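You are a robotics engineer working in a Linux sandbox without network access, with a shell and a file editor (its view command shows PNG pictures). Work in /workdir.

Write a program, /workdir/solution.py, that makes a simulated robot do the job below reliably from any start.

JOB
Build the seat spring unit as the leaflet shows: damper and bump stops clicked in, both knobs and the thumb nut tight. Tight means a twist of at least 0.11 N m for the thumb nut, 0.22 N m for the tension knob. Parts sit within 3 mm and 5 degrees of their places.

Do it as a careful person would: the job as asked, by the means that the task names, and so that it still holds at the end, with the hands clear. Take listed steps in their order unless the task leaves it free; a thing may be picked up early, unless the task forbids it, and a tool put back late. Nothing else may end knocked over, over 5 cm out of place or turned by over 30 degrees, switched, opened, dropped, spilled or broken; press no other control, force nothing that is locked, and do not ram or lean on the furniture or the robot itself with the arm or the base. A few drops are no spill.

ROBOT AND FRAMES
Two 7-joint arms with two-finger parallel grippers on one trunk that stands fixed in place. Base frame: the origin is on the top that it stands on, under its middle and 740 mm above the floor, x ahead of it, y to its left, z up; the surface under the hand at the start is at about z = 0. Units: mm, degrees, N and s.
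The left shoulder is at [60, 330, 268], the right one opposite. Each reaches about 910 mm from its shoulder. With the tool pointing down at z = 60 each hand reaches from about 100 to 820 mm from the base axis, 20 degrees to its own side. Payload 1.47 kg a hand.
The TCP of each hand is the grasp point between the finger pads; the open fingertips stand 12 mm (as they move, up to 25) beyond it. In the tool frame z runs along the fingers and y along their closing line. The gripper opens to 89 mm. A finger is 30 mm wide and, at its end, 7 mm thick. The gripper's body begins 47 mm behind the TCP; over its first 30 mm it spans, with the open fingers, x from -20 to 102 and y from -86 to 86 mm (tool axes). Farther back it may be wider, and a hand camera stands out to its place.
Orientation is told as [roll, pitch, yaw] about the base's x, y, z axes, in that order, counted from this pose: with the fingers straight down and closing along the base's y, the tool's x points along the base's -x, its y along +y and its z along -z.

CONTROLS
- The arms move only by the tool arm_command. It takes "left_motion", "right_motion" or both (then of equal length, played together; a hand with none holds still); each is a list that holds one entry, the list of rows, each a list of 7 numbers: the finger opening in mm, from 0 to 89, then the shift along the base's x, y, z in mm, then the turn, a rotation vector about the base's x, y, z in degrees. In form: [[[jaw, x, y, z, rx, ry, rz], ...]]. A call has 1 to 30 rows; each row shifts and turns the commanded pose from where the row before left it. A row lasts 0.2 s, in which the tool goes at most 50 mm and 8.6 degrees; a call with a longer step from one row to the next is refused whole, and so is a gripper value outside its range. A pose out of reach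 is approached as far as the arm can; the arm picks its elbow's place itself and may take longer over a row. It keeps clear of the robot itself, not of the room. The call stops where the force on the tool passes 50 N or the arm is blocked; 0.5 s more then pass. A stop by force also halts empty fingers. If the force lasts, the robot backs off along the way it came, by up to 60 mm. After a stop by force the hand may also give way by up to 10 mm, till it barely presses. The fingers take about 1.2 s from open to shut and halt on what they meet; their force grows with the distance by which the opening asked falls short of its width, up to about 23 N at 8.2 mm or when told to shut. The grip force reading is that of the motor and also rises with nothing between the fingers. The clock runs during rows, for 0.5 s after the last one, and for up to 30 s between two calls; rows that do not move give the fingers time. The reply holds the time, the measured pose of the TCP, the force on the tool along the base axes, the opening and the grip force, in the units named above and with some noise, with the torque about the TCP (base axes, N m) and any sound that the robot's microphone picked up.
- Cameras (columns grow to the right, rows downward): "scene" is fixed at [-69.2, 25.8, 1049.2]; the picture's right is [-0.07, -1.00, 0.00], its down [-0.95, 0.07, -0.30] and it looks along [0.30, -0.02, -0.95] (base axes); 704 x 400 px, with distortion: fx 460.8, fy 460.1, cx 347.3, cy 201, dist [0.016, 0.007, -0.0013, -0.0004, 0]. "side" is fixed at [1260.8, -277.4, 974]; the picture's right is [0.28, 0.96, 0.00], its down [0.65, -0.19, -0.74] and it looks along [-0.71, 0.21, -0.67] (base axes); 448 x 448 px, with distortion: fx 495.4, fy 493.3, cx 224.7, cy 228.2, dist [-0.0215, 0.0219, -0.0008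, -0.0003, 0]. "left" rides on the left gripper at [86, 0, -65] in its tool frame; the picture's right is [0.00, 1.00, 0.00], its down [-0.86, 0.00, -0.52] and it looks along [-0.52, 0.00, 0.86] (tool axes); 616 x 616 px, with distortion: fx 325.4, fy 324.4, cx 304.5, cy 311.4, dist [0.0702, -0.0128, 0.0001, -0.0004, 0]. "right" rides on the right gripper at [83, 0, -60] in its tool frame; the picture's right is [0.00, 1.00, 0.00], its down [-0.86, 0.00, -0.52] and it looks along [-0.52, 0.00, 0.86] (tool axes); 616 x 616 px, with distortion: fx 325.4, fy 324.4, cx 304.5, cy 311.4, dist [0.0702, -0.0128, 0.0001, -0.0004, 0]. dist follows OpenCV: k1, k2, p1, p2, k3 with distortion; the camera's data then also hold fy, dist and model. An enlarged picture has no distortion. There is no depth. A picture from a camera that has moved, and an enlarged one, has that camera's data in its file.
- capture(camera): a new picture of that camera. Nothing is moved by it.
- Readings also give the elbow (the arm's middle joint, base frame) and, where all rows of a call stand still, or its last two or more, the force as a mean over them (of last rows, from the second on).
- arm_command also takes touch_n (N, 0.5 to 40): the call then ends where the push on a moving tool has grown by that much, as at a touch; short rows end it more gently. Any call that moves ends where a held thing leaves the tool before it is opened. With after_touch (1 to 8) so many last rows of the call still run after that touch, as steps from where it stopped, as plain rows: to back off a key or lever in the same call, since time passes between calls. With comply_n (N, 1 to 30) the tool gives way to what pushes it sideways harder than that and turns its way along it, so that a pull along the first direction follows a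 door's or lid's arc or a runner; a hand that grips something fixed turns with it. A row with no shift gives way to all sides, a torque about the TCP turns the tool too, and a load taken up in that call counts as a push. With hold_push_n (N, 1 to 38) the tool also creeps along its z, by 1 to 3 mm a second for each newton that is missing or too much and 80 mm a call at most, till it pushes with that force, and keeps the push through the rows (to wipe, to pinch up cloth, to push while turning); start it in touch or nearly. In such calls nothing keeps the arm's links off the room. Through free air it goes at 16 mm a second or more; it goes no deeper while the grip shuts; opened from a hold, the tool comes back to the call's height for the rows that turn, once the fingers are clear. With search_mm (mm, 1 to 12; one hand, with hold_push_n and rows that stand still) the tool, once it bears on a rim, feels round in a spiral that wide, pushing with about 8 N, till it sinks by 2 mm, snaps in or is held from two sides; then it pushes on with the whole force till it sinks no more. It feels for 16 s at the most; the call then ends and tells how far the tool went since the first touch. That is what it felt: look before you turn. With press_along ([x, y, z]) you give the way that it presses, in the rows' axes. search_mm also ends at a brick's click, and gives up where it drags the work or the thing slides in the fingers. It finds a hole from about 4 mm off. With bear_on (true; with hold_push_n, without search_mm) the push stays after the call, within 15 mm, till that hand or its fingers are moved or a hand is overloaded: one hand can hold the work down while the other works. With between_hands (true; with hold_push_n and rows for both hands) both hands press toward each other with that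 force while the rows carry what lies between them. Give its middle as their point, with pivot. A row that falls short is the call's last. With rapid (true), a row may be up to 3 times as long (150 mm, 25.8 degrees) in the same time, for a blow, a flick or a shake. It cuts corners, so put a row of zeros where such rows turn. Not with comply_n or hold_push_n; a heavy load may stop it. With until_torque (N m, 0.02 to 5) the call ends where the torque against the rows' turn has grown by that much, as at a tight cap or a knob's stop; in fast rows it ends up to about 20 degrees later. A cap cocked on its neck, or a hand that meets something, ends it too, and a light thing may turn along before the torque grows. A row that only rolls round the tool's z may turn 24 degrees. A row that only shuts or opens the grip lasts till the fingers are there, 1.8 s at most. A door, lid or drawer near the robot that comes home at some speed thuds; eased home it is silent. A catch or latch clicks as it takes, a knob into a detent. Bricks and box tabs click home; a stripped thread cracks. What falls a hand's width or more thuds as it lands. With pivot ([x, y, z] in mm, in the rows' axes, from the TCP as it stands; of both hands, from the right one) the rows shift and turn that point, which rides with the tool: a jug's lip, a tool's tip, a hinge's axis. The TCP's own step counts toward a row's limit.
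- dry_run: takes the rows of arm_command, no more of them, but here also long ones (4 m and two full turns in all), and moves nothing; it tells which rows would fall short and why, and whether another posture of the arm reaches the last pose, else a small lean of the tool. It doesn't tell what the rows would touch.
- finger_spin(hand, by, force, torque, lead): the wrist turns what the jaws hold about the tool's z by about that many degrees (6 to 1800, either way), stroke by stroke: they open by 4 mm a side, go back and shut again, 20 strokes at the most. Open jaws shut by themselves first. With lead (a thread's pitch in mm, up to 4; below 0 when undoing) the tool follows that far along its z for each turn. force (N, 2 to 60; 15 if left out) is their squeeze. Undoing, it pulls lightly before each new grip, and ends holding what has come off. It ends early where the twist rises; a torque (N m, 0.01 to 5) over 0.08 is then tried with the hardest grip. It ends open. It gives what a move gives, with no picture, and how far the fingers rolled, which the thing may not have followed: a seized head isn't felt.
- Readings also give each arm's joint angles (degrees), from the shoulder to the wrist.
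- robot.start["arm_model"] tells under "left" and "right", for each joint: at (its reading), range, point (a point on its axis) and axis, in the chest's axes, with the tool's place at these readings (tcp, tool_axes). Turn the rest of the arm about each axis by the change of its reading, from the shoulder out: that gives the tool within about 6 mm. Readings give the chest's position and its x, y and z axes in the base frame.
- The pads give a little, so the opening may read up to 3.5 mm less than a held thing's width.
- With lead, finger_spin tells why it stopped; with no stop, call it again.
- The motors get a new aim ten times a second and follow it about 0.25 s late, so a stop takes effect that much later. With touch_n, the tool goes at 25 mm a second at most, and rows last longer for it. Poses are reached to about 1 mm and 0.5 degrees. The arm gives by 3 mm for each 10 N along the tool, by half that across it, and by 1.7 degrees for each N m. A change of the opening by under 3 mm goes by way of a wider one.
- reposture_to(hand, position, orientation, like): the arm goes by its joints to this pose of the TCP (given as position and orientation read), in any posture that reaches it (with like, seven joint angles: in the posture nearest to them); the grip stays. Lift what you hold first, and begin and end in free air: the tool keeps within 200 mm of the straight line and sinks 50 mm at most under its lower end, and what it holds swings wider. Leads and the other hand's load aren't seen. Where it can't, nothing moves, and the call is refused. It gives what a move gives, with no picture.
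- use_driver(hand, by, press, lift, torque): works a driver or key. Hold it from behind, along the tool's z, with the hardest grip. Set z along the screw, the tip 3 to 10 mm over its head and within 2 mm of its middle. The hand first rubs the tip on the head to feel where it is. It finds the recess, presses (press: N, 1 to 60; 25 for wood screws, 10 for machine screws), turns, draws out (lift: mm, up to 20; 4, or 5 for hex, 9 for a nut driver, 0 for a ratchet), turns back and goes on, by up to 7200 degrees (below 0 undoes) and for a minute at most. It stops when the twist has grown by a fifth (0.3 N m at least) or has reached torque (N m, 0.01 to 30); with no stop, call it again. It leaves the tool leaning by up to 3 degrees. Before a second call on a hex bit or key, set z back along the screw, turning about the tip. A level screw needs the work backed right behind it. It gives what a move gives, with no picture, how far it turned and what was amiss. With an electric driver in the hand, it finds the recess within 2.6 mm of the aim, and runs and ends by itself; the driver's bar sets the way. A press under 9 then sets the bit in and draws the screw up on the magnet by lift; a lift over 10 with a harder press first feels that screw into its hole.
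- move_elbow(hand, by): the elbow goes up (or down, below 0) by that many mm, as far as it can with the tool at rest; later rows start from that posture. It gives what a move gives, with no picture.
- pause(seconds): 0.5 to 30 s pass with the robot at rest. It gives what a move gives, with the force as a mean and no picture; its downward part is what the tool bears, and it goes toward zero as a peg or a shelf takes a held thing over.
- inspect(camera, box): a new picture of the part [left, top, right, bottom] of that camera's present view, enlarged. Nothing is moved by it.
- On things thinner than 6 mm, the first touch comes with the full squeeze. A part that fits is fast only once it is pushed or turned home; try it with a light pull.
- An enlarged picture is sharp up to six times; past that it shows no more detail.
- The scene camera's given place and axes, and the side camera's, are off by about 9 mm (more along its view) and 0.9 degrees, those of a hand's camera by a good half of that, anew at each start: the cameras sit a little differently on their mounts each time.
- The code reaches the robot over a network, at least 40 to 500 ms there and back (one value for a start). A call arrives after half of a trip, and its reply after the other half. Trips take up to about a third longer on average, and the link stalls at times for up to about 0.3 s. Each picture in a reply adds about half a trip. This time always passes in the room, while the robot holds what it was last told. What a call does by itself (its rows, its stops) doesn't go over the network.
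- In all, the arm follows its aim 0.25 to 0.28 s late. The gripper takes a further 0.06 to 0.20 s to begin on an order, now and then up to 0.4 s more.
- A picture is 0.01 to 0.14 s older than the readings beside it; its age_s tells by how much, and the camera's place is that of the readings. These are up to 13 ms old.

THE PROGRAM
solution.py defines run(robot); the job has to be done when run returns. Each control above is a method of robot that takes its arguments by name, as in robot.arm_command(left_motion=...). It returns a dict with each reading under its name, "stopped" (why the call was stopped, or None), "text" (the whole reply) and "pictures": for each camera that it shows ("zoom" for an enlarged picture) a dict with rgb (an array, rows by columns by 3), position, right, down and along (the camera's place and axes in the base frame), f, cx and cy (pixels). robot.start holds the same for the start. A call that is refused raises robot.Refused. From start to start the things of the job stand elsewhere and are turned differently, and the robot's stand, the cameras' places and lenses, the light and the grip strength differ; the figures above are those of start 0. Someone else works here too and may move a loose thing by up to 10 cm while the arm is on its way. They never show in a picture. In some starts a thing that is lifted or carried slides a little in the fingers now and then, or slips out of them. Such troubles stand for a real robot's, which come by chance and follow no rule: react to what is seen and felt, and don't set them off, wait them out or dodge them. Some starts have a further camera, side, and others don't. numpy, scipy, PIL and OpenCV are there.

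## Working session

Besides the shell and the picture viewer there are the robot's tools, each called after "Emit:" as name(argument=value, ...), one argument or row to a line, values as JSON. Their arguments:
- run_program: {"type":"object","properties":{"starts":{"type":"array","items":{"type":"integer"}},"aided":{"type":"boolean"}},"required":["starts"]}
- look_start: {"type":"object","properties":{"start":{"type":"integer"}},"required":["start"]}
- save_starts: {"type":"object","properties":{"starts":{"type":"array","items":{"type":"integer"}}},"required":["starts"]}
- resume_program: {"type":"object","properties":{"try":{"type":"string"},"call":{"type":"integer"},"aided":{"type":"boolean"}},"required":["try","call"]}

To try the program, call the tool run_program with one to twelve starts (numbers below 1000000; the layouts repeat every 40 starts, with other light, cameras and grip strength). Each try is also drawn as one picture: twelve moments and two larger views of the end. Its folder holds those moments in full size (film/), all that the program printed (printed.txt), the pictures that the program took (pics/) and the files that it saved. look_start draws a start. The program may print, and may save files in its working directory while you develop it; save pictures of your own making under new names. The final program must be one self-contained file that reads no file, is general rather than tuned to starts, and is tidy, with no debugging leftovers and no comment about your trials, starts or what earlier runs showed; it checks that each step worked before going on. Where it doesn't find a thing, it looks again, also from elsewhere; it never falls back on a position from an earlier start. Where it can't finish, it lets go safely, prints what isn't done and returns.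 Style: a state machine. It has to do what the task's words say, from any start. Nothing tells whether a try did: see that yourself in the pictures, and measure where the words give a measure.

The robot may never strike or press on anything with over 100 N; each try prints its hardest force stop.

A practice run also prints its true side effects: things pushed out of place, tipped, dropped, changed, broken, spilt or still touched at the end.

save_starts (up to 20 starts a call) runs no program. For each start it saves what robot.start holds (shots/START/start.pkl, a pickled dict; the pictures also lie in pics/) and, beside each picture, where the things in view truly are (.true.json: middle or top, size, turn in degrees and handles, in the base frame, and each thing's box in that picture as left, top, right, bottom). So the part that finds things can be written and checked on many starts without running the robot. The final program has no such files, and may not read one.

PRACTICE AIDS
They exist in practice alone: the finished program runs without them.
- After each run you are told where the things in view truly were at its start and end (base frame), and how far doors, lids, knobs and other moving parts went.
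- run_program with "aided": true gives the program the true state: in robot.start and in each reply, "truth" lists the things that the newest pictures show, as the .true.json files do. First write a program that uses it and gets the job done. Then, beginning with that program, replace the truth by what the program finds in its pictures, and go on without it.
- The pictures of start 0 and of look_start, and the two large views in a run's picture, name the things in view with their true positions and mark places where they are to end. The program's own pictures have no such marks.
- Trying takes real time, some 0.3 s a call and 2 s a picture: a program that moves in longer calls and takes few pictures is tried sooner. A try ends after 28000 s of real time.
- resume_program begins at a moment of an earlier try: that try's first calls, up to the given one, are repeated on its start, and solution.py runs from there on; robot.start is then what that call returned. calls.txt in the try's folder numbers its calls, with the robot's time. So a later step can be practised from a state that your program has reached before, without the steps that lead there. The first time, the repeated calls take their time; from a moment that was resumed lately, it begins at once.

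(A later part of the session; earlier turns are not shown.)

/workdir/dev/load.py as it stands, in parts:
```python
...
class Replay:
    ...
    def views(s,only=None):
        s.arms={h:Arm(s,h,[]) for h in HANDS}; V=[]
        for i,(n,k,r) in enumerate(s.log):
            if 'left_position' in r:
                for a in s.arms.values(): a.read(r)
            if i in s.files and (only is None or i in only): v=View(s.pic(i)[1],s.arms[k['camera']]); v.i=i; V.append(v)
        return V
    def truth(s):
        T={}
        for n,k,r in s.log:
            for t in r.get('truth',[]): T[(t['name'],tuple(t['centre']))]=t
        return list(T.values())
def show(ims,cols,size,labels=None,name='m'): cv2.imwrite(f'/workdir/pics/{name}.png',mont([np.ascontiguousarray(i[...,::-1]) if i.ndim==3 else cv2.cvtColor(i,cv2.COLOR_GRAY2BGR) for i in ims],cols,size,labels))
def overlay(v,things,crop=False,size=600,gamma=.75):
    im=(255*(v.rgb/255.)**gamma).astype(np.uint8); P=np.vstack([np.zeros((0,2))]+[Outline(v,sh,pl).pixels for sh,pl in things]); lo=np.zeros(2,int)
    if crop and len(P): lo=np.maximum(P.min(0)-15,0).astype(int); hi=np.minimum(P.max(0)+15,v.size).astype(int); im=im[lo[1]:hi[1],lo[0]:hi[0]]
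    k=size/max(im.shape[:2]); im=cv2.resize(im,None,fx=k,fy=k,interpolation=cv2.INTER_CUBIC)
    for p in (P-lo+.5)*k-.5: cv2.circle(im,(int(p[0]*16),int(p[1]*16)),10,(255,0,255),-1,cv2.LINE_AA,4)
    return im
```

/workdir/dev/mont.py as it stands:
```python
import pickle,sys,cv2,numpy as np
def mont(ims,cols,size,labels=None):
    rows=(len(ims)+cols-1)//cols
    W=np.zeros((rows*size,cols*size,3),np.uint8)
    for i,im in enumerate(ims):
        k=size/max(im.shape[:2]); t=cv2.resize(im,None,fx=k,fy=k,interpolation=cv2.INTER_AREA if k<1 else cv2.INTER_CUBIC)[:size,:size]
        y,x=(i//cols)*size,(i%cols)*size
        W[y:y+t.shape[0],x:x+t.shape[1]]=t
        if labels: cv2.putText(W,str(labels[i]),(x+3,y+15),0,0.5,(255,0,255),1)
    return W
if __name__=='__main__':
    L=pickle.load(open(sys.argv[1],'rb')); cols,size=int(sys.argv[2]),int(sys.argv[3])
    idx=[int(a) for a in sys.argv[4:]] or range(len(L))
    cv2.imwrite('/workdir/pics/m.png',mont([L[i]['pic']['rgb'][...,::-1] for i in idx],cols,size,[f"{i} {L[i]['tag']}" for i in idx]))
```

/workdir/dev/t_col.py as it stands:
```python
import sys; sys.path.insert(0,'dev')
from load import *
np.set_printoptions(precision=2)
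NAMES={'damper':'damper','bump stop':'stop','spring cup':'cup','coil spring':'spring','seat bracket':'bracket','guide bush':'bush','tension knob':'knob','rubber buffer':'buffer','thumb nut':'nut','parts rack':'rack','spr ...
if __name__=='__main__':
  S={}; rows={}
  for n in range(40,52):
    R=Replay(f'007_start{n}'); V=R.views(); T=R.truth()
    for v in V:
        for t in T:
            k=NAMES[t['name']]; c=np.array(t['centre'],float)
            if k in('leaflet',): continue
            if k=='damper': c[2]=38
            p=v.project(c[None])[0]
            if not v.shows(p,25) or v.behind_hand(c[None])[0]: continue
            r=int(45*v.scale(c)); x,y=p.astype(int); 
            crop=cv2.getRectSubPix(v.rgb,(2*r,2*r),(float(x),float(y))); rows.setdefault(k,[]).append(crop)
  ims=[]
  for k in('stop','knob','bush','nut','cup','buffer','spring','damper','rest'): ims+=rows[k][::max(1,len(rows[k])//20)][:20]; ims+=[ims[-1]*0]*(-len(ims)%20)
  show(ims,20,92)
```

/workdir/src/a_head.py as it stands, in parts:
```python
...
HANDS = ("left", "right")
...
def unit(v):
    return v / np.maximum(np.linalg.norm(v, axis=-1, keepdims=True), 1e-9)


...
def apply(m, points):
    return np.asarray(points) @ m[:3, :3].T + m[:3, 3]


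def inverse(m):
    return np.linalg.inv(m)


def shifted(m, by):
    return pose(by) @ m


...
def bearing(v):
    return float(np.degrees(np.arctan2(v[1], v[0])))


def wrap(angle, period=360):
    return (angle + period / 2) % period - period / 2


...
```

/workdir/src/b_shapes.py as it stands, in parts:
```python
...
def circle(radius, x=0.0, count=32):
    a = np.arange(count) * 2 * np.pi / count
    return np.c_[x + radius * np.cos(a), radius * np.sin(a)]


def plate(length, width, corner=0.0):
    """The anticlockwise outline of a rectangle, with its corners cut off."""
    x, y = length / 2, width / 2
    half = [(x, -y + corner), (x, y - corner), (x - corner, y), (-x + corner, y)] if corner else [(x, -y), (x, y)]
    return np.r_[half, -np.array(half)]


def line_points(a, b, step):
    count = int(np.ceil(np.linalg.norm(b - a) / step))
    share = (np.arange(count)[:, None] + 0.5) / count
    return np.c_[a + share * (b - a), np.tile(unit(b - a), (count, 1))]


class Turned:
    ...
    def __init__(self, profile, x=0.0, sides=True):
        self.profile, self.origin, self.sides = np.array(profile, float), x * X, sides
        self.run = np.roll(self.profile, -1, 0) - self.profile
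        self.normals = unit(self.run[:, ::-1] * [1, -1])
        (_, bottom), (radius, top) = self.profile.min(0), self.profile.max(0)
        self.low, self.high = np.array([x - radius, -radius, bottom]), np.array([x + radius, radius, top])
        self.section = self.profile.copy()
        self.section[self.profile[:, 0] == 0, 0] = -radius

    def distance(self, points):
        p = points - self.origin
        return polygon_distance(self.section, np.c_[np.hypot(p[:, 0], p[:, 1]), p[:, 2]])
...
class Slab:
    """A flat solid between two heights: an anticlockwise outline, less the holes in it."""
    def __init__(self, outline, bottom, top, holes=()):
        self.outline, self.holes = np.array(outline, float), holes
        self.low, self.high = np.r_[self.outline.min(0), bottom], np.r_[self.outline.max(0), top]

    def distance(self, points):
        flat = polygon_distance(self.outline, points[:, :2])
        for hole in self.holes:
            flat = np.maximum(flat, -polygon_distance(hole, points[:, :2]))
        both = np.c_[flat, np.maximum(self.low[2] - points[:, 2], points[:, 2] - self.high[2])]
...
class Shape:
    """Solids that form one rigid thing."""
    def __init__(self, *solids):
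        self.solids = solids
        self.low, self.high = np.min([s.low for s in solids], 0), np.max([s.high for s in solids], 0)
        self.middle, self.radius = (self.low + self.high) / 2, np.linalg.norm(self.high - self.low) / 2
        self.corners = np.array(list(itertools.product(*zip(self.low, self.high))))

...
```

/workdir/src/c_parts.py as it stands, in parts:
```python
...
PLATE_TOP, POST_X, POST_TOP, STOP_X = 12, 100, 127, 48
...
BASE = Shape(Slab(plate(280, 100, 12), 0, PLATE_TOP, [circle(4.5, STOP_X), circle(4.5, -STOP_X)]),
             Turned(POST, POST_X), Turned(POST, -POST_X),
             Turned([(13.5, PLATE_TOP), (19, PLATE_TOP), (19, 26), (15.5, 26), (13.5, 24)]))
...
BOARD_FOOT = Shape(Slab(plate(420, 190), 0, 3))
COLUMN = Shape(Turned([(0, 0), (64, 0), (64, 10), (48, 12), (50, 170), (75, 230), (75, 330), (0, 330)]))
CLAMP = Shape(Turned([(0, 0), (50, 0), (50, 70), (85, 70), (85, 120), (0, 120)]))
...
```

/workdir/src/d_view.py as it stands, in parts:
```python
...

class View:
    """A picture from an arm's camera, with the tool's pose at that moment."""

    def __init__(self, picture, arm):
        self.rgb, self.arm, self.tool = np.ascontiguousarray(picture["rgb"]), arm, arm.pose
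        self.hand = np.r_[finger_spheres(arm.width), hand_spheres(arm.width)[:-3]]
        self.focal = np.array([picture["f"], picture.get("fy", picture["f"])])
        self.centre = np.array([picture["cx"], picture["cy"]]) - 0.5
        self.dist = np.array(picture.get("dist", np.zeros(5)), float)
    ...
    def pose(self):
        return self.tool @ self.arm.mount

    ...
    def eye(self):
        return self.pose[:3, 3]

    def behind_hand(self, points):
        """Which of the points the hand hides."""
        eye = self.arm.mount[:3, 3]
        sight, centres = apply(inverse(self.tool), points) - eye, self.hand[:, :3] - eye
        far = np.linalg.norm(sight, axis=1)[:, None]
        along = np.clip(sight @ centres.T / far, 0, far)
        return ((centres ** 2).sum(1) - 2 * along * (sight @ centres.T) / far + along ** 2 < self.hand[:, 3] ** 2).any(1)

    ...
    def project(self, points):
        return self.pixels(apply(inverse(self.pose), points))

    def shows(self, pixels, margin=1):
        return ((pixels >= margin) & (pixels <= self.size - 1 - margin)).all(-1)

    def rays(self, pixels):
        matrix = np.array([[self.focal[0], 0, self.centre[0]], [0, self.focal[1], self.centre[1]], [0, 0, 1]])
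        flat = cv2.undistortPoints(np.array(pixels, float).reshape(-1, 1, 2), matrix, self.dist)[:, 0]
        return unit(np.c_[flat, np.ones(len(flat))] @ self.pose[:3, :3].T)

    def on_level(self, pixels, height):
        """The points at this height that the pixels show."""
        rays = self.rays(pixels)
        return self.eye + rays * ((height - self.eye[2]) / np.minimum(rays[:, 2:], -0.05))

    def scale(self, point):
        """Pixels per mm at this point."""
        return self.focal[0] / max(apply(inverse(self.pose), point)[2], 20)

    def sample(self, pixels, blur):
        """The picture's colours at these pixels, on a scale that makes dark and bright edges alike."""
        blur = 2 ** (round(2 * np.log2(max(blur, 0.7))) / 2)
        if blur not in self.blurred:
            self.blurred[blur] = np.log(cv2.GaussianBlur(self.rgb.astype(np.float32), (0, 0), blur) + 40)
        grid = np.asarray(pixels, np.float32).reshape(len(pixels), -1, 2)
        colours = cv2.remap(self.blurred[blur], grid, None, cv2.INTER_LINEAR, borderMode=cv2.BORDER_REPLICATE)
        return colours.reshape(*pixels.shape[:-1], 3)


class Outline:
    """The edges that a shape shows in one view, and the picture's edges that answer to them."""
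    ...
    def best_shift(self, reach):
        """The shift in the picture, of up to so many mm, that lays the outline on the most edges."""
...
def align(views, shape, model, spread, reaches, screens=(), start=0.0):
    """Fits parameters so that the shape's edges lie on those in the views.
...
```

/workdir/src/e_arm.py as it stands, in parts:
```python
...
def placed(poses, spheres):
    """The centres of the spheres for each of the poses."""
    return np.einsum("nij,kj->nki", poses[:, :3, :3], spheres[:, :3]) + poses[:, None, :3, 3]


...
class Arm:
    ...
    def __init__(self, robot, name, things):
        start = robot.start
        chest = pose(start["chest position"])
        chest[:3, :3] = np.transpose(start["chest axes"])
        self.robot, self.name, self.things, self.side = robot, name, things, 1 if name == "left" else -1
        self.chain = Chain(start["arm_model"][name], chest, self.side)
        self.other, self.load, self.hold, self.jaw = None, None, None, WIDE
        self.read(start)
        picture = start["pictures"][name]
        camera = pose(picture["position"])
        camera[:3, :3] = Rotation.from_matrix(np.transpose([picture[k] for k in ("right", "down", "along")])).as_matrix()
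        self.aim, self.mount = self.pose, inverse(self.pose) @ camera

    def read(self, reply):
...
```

View /workdir/pics/m.png

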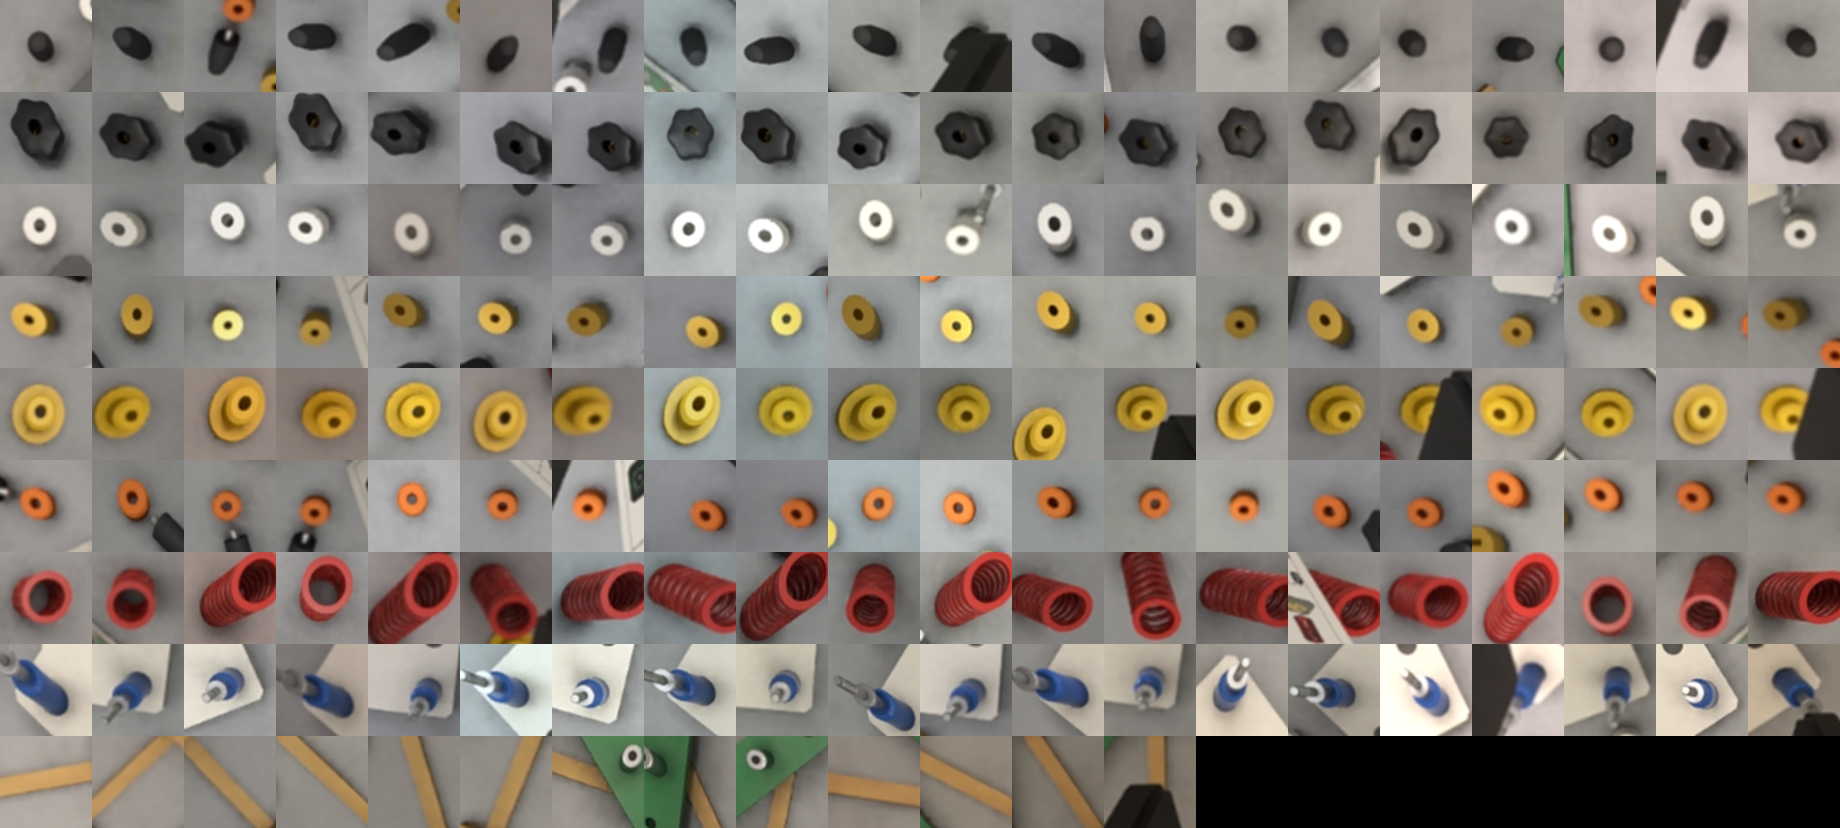

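```bash
cd /workdir && cat > dev/t_wb.py <<'EOF'
import sys; sys.path.insert(0,'dev')
from load import *
from t_col import NAMES
np.set_printoptions(precision=2)
S={}
for n in range(40,52):
    R=Replay(f'007_start{n}'); V=R.views(); T=R.truth(); b=np.array(T[0]['centre']); out=[]
    pts=np.array([t['centre'] for t in T],float); pts=(pts[:,None]+np.c_[circle(55,count=12),np.zeros(12)]).reshape(-1,3); pts[:,2]=0
    for v in V:
        p=v.project(pts); ok=v.shows(p,3)&~v.behind_hand(pts)
        if ok.sum()<30: continue
        im=cv2.blur(v.rgb,(3,3)).astype(float); w=np.median(im[p[ok,1].astype(int),p[ok,0].astype(int)],0); out.append(f'{v.arm.name[0]} {w[1]:.0f} {w[0]/w[1]:.2f} {w[2]/w[1]:.2f}')
        for t in T:
            k=NAMES[t['name']]; c=np.array(t['centre'],float)
            c[2]=38 if k=='damper' else t['foot_top_z'][1]*.8 if k not in('base','bracket') else 10
            q=v.project(c[None])[0]
            if not v.shows(q,25) or v.behind_hand(c[None])[0]: continue
            r=max(2,int(.4*min(t['size'][:2]+[60])*v.scale(c))); x,y=q.astype(int); px=im[max(0,y-r):y+r+1,max(0,x-r):x+r+1].reshape(-1,3)/w
            sat=1-px.min(1)/px.max(1); sel=px[sat>=np.percentile(sat,60)] if k not in('stop','knob','bush','base','rack','leaflet') else px[px[:,1]>=np.percentile(px[:,1],60)] if k in('bush','leaflet') else px
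            m=np.median(sel,0); h=cv2.cvtColor(m.astype(np.float32)[None,None],cv2.COLOR_RGB2HSV)[0,0]; h[0]=wrap(h[0]-60)+60; S.setdefault(k,[]).append(h)
    print(n,' | '.join(out))
for k,h in S.items(): print(k,len(h),np.percentile(h,[3,20,50,80,97],axis=0).T.round(2).tolist())
EOF
python dev/t_wb.py
```

```text
40 l 139 1.03 0.97 | l 140 1.04 1.01 | r 139 1.00 0.98 | r 131 1.01 0.98 | r 138 1.01 0.98 | r 120 1.01 0.98
41 l 140 1.10 0.96 | l 133 1.11 0.95 | r 152 1.00 1.00 | r 156 1.00 1.00 | r 146 1.00 1.00 | r 151 1.01 0.99
42 l 135 1.05 0.97 | l 127 1.06 0.96 | l 121 1.05 0.97 | r 135 0.99 1.02 | r 135 1.00 1.03 | r 136 1.01 1.02
43 l 162 0.94 1.01 | l 150 0.95 1.01 | l 144 0.96 1.00 | l 168 0.94 1.01 | r 166 0.98 0.98 | r 162 0.98 0.99 | r 180 0.98 0.99
44 l 132 0.99 0.98 | l 132 0.98 0.97 | l 145 0.99 0.99 | r 166 1.00 0.96 | r 144 0.99 0.96 | r 157 1.00 0.96
45 l 144 1.01 0.97 | l 130 1.02 0.98 | l 134 1.01 0.96 | r 147 1.01 1.01 | r 140 1.01 1.00 | r 134 1.01 1.01
46 l 167 1.03 0.98 | l 120 1.03 0.97 | l 132 1.04 0.97 | r 170 1.02 0.96 | r 166 1.02 0.96 | r 141 1.02 0.96 | r 139 1.03 0.96
47 l 169 1.04 0.95 | l 151 1.04 0.95 | r 138 1.03 0.96 | r 136 1.02 0.97
48 l 150 1.03 0.99 | l 132 1.05 0.99 | l 171 1.03 0.99 | r 188 1.06 0.98 | r 185 1.06 0.98 | r 174 1.07 0.97
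49 l 136 1.06 0.96 | r 153 1.03 0.95 | r 142 1.04 0.96 | r 134 1.04 0.95 | r 142 1.04 0.95
50 l 144 1.05 0.94 | l 132 1.05 0.93 | r 158 1.04 0.96 | r 153 1.04 0.95 | r 141 1.06 0.95 | r 143 1.05 0.96
51 l 128 1.08 0.94 | r 129 1.08 0.91 | r 120 1.08 0.90 | r 114 1.08 0.90
base 39 [[-106.89, -66.8, -8.79, 53.94, 212.71], [0.0, 0.01, 0.01, 0.02, 0.04], [0.4, 0.48, 0.56, 0.61, 0.7]]
cup 62 [[43.64, 44.57, 44.94, 45.47, 46.17], [0.69, 0.74, 0.79, 0.82, 0.86], [0.98, 1.11, 1.24, 1.36, 1.42]]
spring 64 [[1.57, 2.21, 2.68, 3.04, 3.58], [0.61, 0.71, 0.74, 0.76, 0.81], [0.33, 0.41, 0.58, 0.87, 0.99]]
bracket 30 [[131.03, 133.71, 134.9, 135.91, 137.84], [0.32, 0.42, 0.47, 0.51, 0.53], [0.69, 0.79, 0.82, 0.91, 0.98]]
buffer 29 [[21.26, 22.05, 22.5, 23.88, 25.4], [0.53, 0.72, 0.75, 0.77, 0.78], [1.08, 1.17, 1.24, 1.41, 1.48]]
bush 71 [[-3.45, 37.2, 44.92, 74.98, 182.02], [0.01, 0.02, 0.04, 0.06, 0.08], [1.29, 1.49, 1.55, 1.63, 1.7]]
damper 40 [[63.8, 219.28, 219.94, 222.07, 225.01], [0.13, 0.51, 0.58, 0.64, 0.68], [0.69, 0.8, 0.87, 0.92, 0.96]]
nut 34 [[39.39, 40.54, 41.72, 44.58, 59.39], [0.37, 0.59, 0.67, 0.68, 0.7], [0.85, 0.92, 1.12, 1.44, 1.58]]
stop 68 [[-99.64, -41.94, 0.0, 52.6, 225.61], [0.0, 0.01, 0.02, 0.03, 0.05], [0.24, 0.34, 0.39, 0.48, 1.07]]
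leaflet 21 [[16.69, 34.1, 40.11, 48.62, 199.89], [0.02, 0.04, 0.07, 0.09, 0.09], [0.86, 1.35, 1.44, 1.57, 1.76]]
rack 37 [[36.96, 39.45, 43.04, 48.94, 141.74], [0.06, 0.06, 0.08, 0.09, 0.1], [1.31, 1.42, 1.46, 1.51, 1.57]]
knob 69 [[-79.2, -13.76, 14.28, 25.88, 47.17], [0.01, 0.02, 0.03, 0.04, 0.08], [0.28, 0.31, 0.35, 0.41, 0.48]]
rest 13 [[35.1, 36.02, 36.45, 45.84, 128.87], [0.31, 0.37, 0.46, 0.46, 0.46], [0.71, 0.88, 1.17, 1.21, 1.24]]
```

```bash
cd /workdir && python - <<'EOF'
p='src/b_shapes.py'; s=open(p).read()
s=s.replace('''        self.section[self.profile[:, 0] == 0, 0] = -radius
''','''        self.section[self.profile[:, 0] == 0, 0] = -radius
        rings = [np.c_[circle(r, x, 24), np.full(24, h)] for r, h in self.profile]
        self.hulls = [np.r_[a, b] for a, b, (out, _) in zip(rings, rings[1:], self.normals) if out > 0.05]
''')
s=s.replace('''        self.low, self.high = np.r_[self.outline.min(0), bottom], np.r_[self.outline.max(0), top]
''','''        self.low, self.high = np.r_[self.outline.min(0), bottom], np.r_[self.outline.max(0), top]
        ring = np.vstack([np.linspace(a, b, int(np.linalg.norm(b - a) / 25) + 1, endpoint=False)
                          for a, b in zip(self.outline, np.roll(self.outline, -1, 0))])
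        levels = np.linspace(bottom, top, int((top - bottom) / 25) + 2)
        self.hulls = [np.vstack([np.c_[ring, np.full(len(ring), level)] for level in levels])]
''')
s=s.replace('''        self.corners = np.array''','''        self.hulls = [hull for solid in solids for hull in solid.hulls]
        self.corners = np.array''')
open(p,'w').write(s)
p='src/c_parts.py'; s=open(p).read()
old=s[s.index('REST = '):s.index('COLUMN = ')]
s=s.replace(old,'''REST = Shape(Slab(plate(124, 14), 0, 12), *(Slab(plate(14, 56) + (x, 0), 0, 12) for x in (-69, 69)))
LEAFLET = Shape(Slab([(0, 0), (193, 0), (151, 265)], -210, 210))
BOARD, BOARD_IN_LEAFLET = Shape(Slab(plate(302, 420) + (154, 0), -3, 0)), pose(turn=60 * Z) @ pose(turn=-90 * X)
''')
open(p,'w').write(s)
p='src/d_view.py'; s=open(p).read()
s=s.replace('''    def sample(self, pixels, blur):''','''    def silhouette(self, shape, place, mask=None):
        """Marks the pixels that the shape covers."""
        mask = np.zeros(self.rgb.shape[:2], np.uint8) if mask is None else mask
        for hull in shape.hulls:
            local = apply(inverse(self.pose) @ place, hull)
            if (local[:, 2] > 10).sum() > 2:
                corners = cv2.convexHull(np.round(8 * self.pixels(local[local[:, 2] > 10])).astype(np.int32))
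                cv2.fillConvexPoly(mask, corners, 1, shift=3)
        return mask

    def free(self, things=()):
        """Marks the pixels that neither the hand nor one of the things covers."""
        mask = np.zeros(self.rgb.shape[:2], np.uint8)
        for thing in things:
            self.silhouette(thing.shape, thing.pose, mask)
        return (cv2.dilate(mask, np.ones((5, 5))) == 0) & self.past_hand

    @functools.cached_property
    def past_hand(self):
        coarse = np.stack(np.meshgrid(*(np.arange(3.5, size, 8) for size in self.size)), -1)
        hidden = self.behind_hand(self.eye + 300 * self.rays(coarse)).reshape(coarse.shape[:2]).astype(np.uint8)
        return cv2.resize(cv2.dilate(hidden, np.ones((3, 3))), tuple(self.size), interpolation=cv2.INTER_NEAREST) == 0

    @functools.cached_property
    def hsv(self):
        """Hue, saturation and brightness, with the table's colour as grey of brightness 1."""
        smooth = cv2.GaussianBlur(self.rgb.astype(np.float32), (0, 0), max(0.6, self.focal[0] / 1000))
        hue, saturation, value = cv2.split(cv2.cvtColor(smooth / np.float32(self.arm.white), cv2.COLOR_RGB2HSV))
        table = value[(saturation < 0.05) & (value > 90) & (value < 225) & self.free(self.arm.things)]
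        return wrap(hue - 150) + 150, saturation, value / (np.median(table) if len(table) > 3000 else 145)

    def coloured(self, colour):
        """Marks the pixels that have this colour."""
        hue, saturation, value = self.hsv
        if colour in ("black", "white"):
            return (saturation < 0.25) & (value < 0.62 if colour == "black" else value > 1.2)
        low, high, least = HUES[colour]
        return (hue > low) & (hue < high) & (saturation > least - 0.2 * (value > 1.45)) & (value > 0.15)

    def sample(self, pixels, blur):''')
s=s.replace('''class View:''','''HUES = dict(red=(-12, 12, 0.4), orange=(14, 31, 0.5), wood=(30, 41, 0.3), yellow=(36, 66, 0.5), green=(110, 160, 0.25),
            blue=(200, 240, 0.3))


class View:''')
open(p,'w').write(s)
p='src/e_arm.py'; s=open(p).read()
s=s.replace("self.aim, self.mount = self.pose, inverse(self.pose) @ camera","self.aim, self.mount, self.white = self.pose, inverse(self.pose) @ camera, np.ones(3)")
open(p,'w').write(s)
EOF
cat > src/f_find.py <<'EOF'

# ---------------------------------------------------------------- finding things

CELL = 3
GRID = np.stack(np.meshgrid(np.arange(-120, 1100, CELL), np.arange(-950, 950, CELL)), -1).astype(float)


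def level(x):
    """The pose of a thing that stands at x[0], x[1] on the table and is turned by x[2]."""
    return pose([x[0], x[1], 0], x[2] * Z)


def from_above(view, layer, free, height):
    """A layer of the picture as it lies on the grid at this height, and where the view shows the grid."""
    pixels = view.project(np.dstack([GRID, np.full(GRID.shape[:2], height)])).astype(np.float32)
    return [cv2.remap(image.astype(np.float32), pixels, None, cv2.INTER_LINEAR) for image in (layer, free)]


def stencil(weigh, reach, yaw):
    """Weights on the grid's cells round a thing with this yaw; weigh(points) tells them in its own frame."""
    steps = np.arange(-(reach // CELL), reach // CELL + 1) * CELL
    points = np.stack(np.meshgrid(steps, steps, [0.0]), -1).reshape(-1, 3)
    return weigh(apply(pose(turn=-yaw * Z), points)).reshape(len(steps), -1).astype(np.float32)


def peaks(scores, yaws, count, apart):
    """The best few (score, x, y, yaw) from one score map for each yaw."""
    best, found = np.max(scores, 0), []
    for _ in range(count):
        cell = np.unravel_index(best.argmax(), best.shape)
        found.append((best[cell], *GRID[cell], yaws[np.argmax([score[cell] for score in scores])]))
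        best[np.linalg.norm(GRID - GRID[cell], axis=2) < apart] = -np.inf
    return found


def base_pattern(points):
    """How bright the base looks from above: a dark plate with a bright ring between two labels."""
    x, y = abs(points[:, :2].T)
    bright = ((x < 35) & (abs(y - 38) < 6.5)) | (abs(np.hypot(x, y) - 16) < 3)
    pattern = np.where(bright, 2.0, np.where((x < 140) & (y < 50), -1, 1)) * ((x < 158) & (y < 68))
    return (pattern - pattern.sum() / (pattern != 0).sum() * (pattern != 0)) / abs(pattern).sum()


def fit_base(view, guess, reach):
    """The base's pose in one view, with its height left free to take up the camera's error, and its support."""
    middle = apply(guess, PLATE_TOP * Z)
    outline = Outline(view, BASE, guess)
    if outline.share_seen < 0.5:
        return guess, 0.0
    guess = shifted(guess, view.on_level([view.project(middle) + outline.best_shift(reach)], PLATE_TOP)[0] - middle)
    x, support = align([view], BASE, lambda x, _: shifted(guess, x[:3]) @ pose(turn=x[3:]), [15, 15, 15, 0.6, 0.6, 3],
                       [10, 8, 6, 4, 3, 2, 1.5])
    return shifted(guess, x[:3]) @ pose(turn=x[3:]), support


def find_base(views):
    """The base's likeliest pose, or None."""
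    yaws, found = np.arange(0, 180, 6), []
    stencils = [stencil(base_pattern, 172, yaw) for yaw in yaws]
    for view in views:
        brightness = np.log(view.rgb.mean(2) + 20)
        plan, seen = from_above(view, np.clip(brightness - np.median(brightness[view.free()]), -0.6, 0.4), view.free(), 12)
        for _, *x in peaks([cv2.filter2D(plan * seen, -1, weights) for weights in stencils], yaws, 2, 60):
            found.append((fit_base(view, level(x), 6)[1], level(x)))
    support, place = max(found, key=lambda pair: pair[0])
    return place if support > 0.5 else None


def calibrate(arm, views, base):
    """Corrects the arm's camera mount and colour from views of the base; gives the base's pose and the support."""
    seen = [(view, *fit_base(view, base, 25)) for view in views]
    seen = [(view, place) for view, place, support in seen if support > 0.45]
    if not seen:
        return base, 0.0
    slopes = np.vstack([np.c_[np.eye(3, 2), -view.pose[:3, :3]] for view, _ in seen] + [np.c_[np.zeros((3, 2)), 0.15 * np.eye(3)]])
    misses = np.concatenate([place[:3, 3] - base[:3, 3] for _, place in seen] + [np.zeros(3)])
    coarse = np.linalg.lstsq(slopes, misses, rcond=None)[0]
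    turn = np.median([wrap(bearing(place[:, 0]) - bearing(base[:, 0])) for _, place in seen])
    mount = arm.mount @ pose(coarse[2:])
    arm.mount = mount

    def model(x, view):
        return view.pose @ inverse(view.tool @ mount @ pose(x[3:6], x[6:9])) @ base @ level(x)

    x, support = align([view for view, _ in seen], BASE, model, [5, 5, 1, 5, 5, 5, 0.6, 0.6, 0.6], [5, 4, 3, 2, 1.5, 1, 0.7],
                       start=np.r_[coarse[:2] @ base[:2, :2], turn, np.zeros(6)])
    arm.mount, base = mount @ pose(x[3:6], x[6:9]), base @ level(x)
    around = apply(base, np.c_[plate(330, 150, 50).repeat(1, 0), np.zeros(8)])
    around = np.vstack([np.linspace(a, b, 15) for a, b in zip(around, np.roll(around, 1, 0))])
    colours = np.vstack([np.exp(view.sample(view.project(around)[view.shows(view.project(around)) & ~view.behind_hand(around)], 2)) - 40
                         for view, _ in seen])
    arm.white = np.median(colours / colours[:, 1:2], 0)
    return base, support


def leaflet_pose(base, x):
    """The leaflet's pose, told from the base: on which side, how far off, how far along and how much turned."""
    return base @ pose(turn=x[0] * Z) @ level(x[1:]) @ pose(turn=90 * X)


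def find_leaflet(views, base):
    """The pose of the leaflet, which stands beside the base and faces it, or None."""
    rim = np.vstack([np.c_[line_points(a, b, 20)[:, :2], np.tile(unit(b - a)[::-1] * [1, -1], (len(line_points(a, b, 20)), 1))]
                     for a, b in zip(BOARD.solids[0].outline, np.roll(BOARD.solids[0].outline, -1, 0))])
    bands = [apply(BOARD_IN_LEAFLET, np.c_[rim[:, :2] + out * rim[:, 2:], np.zeros(len(rim))]) for out in (-7, 12, -50)]
    tries = np.array(list(itertools.product((90, -90), range(60, 260, 8), range(-200, 201, 10), range(-28, 29, 4))))
    places = np.array([leaflet_pose(base, x) for x in tries])
    total, count = np.zeros(len(tries)), np.zeros(len(tries))
    for view in views:
        grey = np.log(view.rgb.mean(2).astype(np.float32) + 20)
        paper = cv2.blur(cv2.dilate(grey, np.ones((3, 3))), (3, 3))
        printed = cv2.blur(np.minimum(cv2.dilate(grey, np.ones((7, 7))) - grey, 0.4), (21, 21))
        inner, outer, deep = (view.project(placed(places, band)).astype(np.float32) for band in bands)
        pick = functools.partial(cv2.remap, map2=None, interpolation=cv2.INTER_NEAREST)
        seen = pick(np.float32(view.free()), inner) * pick(np.float32(view.free()), outer)
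        total += (seen * (np.clip(pick(paper, inner) - pick(paper, outer), -0.25, 0.25) + pick(printed, deep))).sum(1)
        count += seen.sum(1)
    best = tries[(total / (count + 40)).argmax()]
    x, support = align(views, BOARD, lambda x, _: leaflet_pose(base, [best[0], *x]) @ BOARD_IN_LEAFLET, [10, 10, 4],
                       [14, 10, 7, 5, 3], start=best[1:])
    return leaflet_pose(base, [best[0], *x]), support, (total / (count + 40)).max()

EOF
cat > dev/t_base.py <<'EOF'
import sys; sys.path.insert(0,'dev')
from load import *
ims=[]
for n in range(40,52):
    R=Replay(f'007_start{n}'); V=R.views(); T=R.truth(); V4=[V[i] for i in(2,3,6,7)]; t=time.time()
    base=find_base(V4); tb=T[0]; t1=time.time()-t
    if base is None: print(n,'none'); continue
    out=[]
    for h in HANDS:
        a=R.arms[h]; m0=a.mount; b,s=calibrate(a,[v for v in V4 if v.arm is a],base); d=inverse(m0)@a.mount
        out.append(f"{h} {b[:2,3]-tb['centre'][:2]} {wrap(bearing(b[:,0])-tb['yaw'],180):.1f} s{s:.2f} {d[:3,3]}")
    t2=time.time()-t
    L,s,sc=find_leaflet(V4,b); tl=[x for x in T if x['name']=='leaflet']
    print(n,*out,'| leaf',apply(L,[96.5,0,0])[:2]-(tl[0]['centre'][:2] if tl else 0),round(wrap(bearing(L[:,2])-tl[0]['yaw'],180),1) if tl else '',round(s,2),round(sc,2),f'{t1:.1f} {t2:.1f} {time.time()-t:.1f}')
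    ims+=[overlay(v,[(BASE,b),(BOARD,L@BOARD_IN_LEAFLET)]) for v in V4[1::2]]
show(ims,6,310)
EOF
python dev/t_base.py
```

```text
40 left [-1.  -2.8] -0.1 s0.84 [-3.5 -0.5 -3.7] right [-0.9 -0.4] -0.1 s0.88 [-1.8 -1.   5.5] | leaf [-0.5 -3.3] -0.1 0.68 0.24 2.2 2.5 10.9
41 left [-4.2  0.8] 0.1 s0.85 [-1.6 -1.4 11.6] right [ 1.5 -2. ] -0.9 s0.88 [-0.4  6.8  5.8] | leaf [ 1.1 -5.4] -0.3 0.71 0.23 2.1 2.5 9.7
42 left [-2.5  1.7] -0.4 s0.78 [ 2. -3. -4.] right [-1.1  1.9] -0.1 s0.89 [-5.7 -2.6 -8.7] | leaf [-2.8  1.6] 0.1 0.66 0.28 2.1 2.6 10.6
43 left [1.2 1.9] 0.3 s0.86 [-3.1  1.5  4.6] right [-1.3 -2.1] 0.1 s0.88 [-3.4 -0.8  8.3] | leaf [0.2 4.7] 0.3 0.74 0.21 2.0 2.3 10.0
44 left [-0.8 -2.6] -0.2 s0.85 [-1.8 -0.  -2.3] right [-1.5  3.8] -0.1 s0.89 [ 0.  -1.2  4.7] | leaf [-0.6 -2.7] -0.2 0.54 0.24 2.1 2.6 10.4
45 left [0.5 2.1] 0.5 s0.82 [  0.2   2.3 -21.9] right [-3.3 -0.2] 0.7 s0.83 [-3.7 -5.5  5.4] | leaf [-1.5  1.7] 0.5 0.49 0.28 2.3 2.8 10.1
46 left [0.7 0.8] 0.1 s0.84 [-0.7  1.5  3.5] right [-4.2  3.9] -0.7 s0.80 [ 1.  -3.2  8. ] | leaf [-0.8  2.7] -0.1 0.6 0.31 2.0 2.3 9.8
47 left [ 1.2 -0.9] 0.0 s0.85 [ 7.4 -0.9 -5. ] right [ 1.3 -0.1] -0.2 s0.91 [-1.   2.  -3.3] | leaf [ 0.  -0.6] -0.1 0.48 0.25 2.4 2.9 12.7
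48 left [-2.4 -0.9] -0.2 s0.75 [ 0.5 -5.2 -0.2] right [ 0.8 -1.9] 0.2 s0.84 [ 2.4  2.  -5. ] | leaf [-2.3 -1.1] -0.2 0.63 0.26 2.2 2.5 10.6
49 left [7.5 1.8] -0.0 s0.81 [ 2.4  2.9 -3.1] right [-0.1 -1.1] -0.3 s0.82 [-6.1  2.4 -0.2] | leaf [-0.7 -2.8] 0.0 0.73 0.23 1.9 2.2 8.8
50 left [5.3 0.3] 2.7 s0.54 [ 0.8 -1.9  0.9] right [-0.1 -0.7] 0.5 s0.79 [ 1.  -3.  -6.4] | leaf [-1.1 -1.4] -0.0 0.84 0.25 1.9 2.2 8.9
51 left [3.1 9.5] 3.1 s0.53 [-2.5  2.5 -4.6] right [-0.4 -0.2] 0.1 s0.86 [ 0.6 -2.4 -5.2] | leaf [-1.3 -0.4] 0.2 0.55 0.24 2.0 2.5 9.1
```

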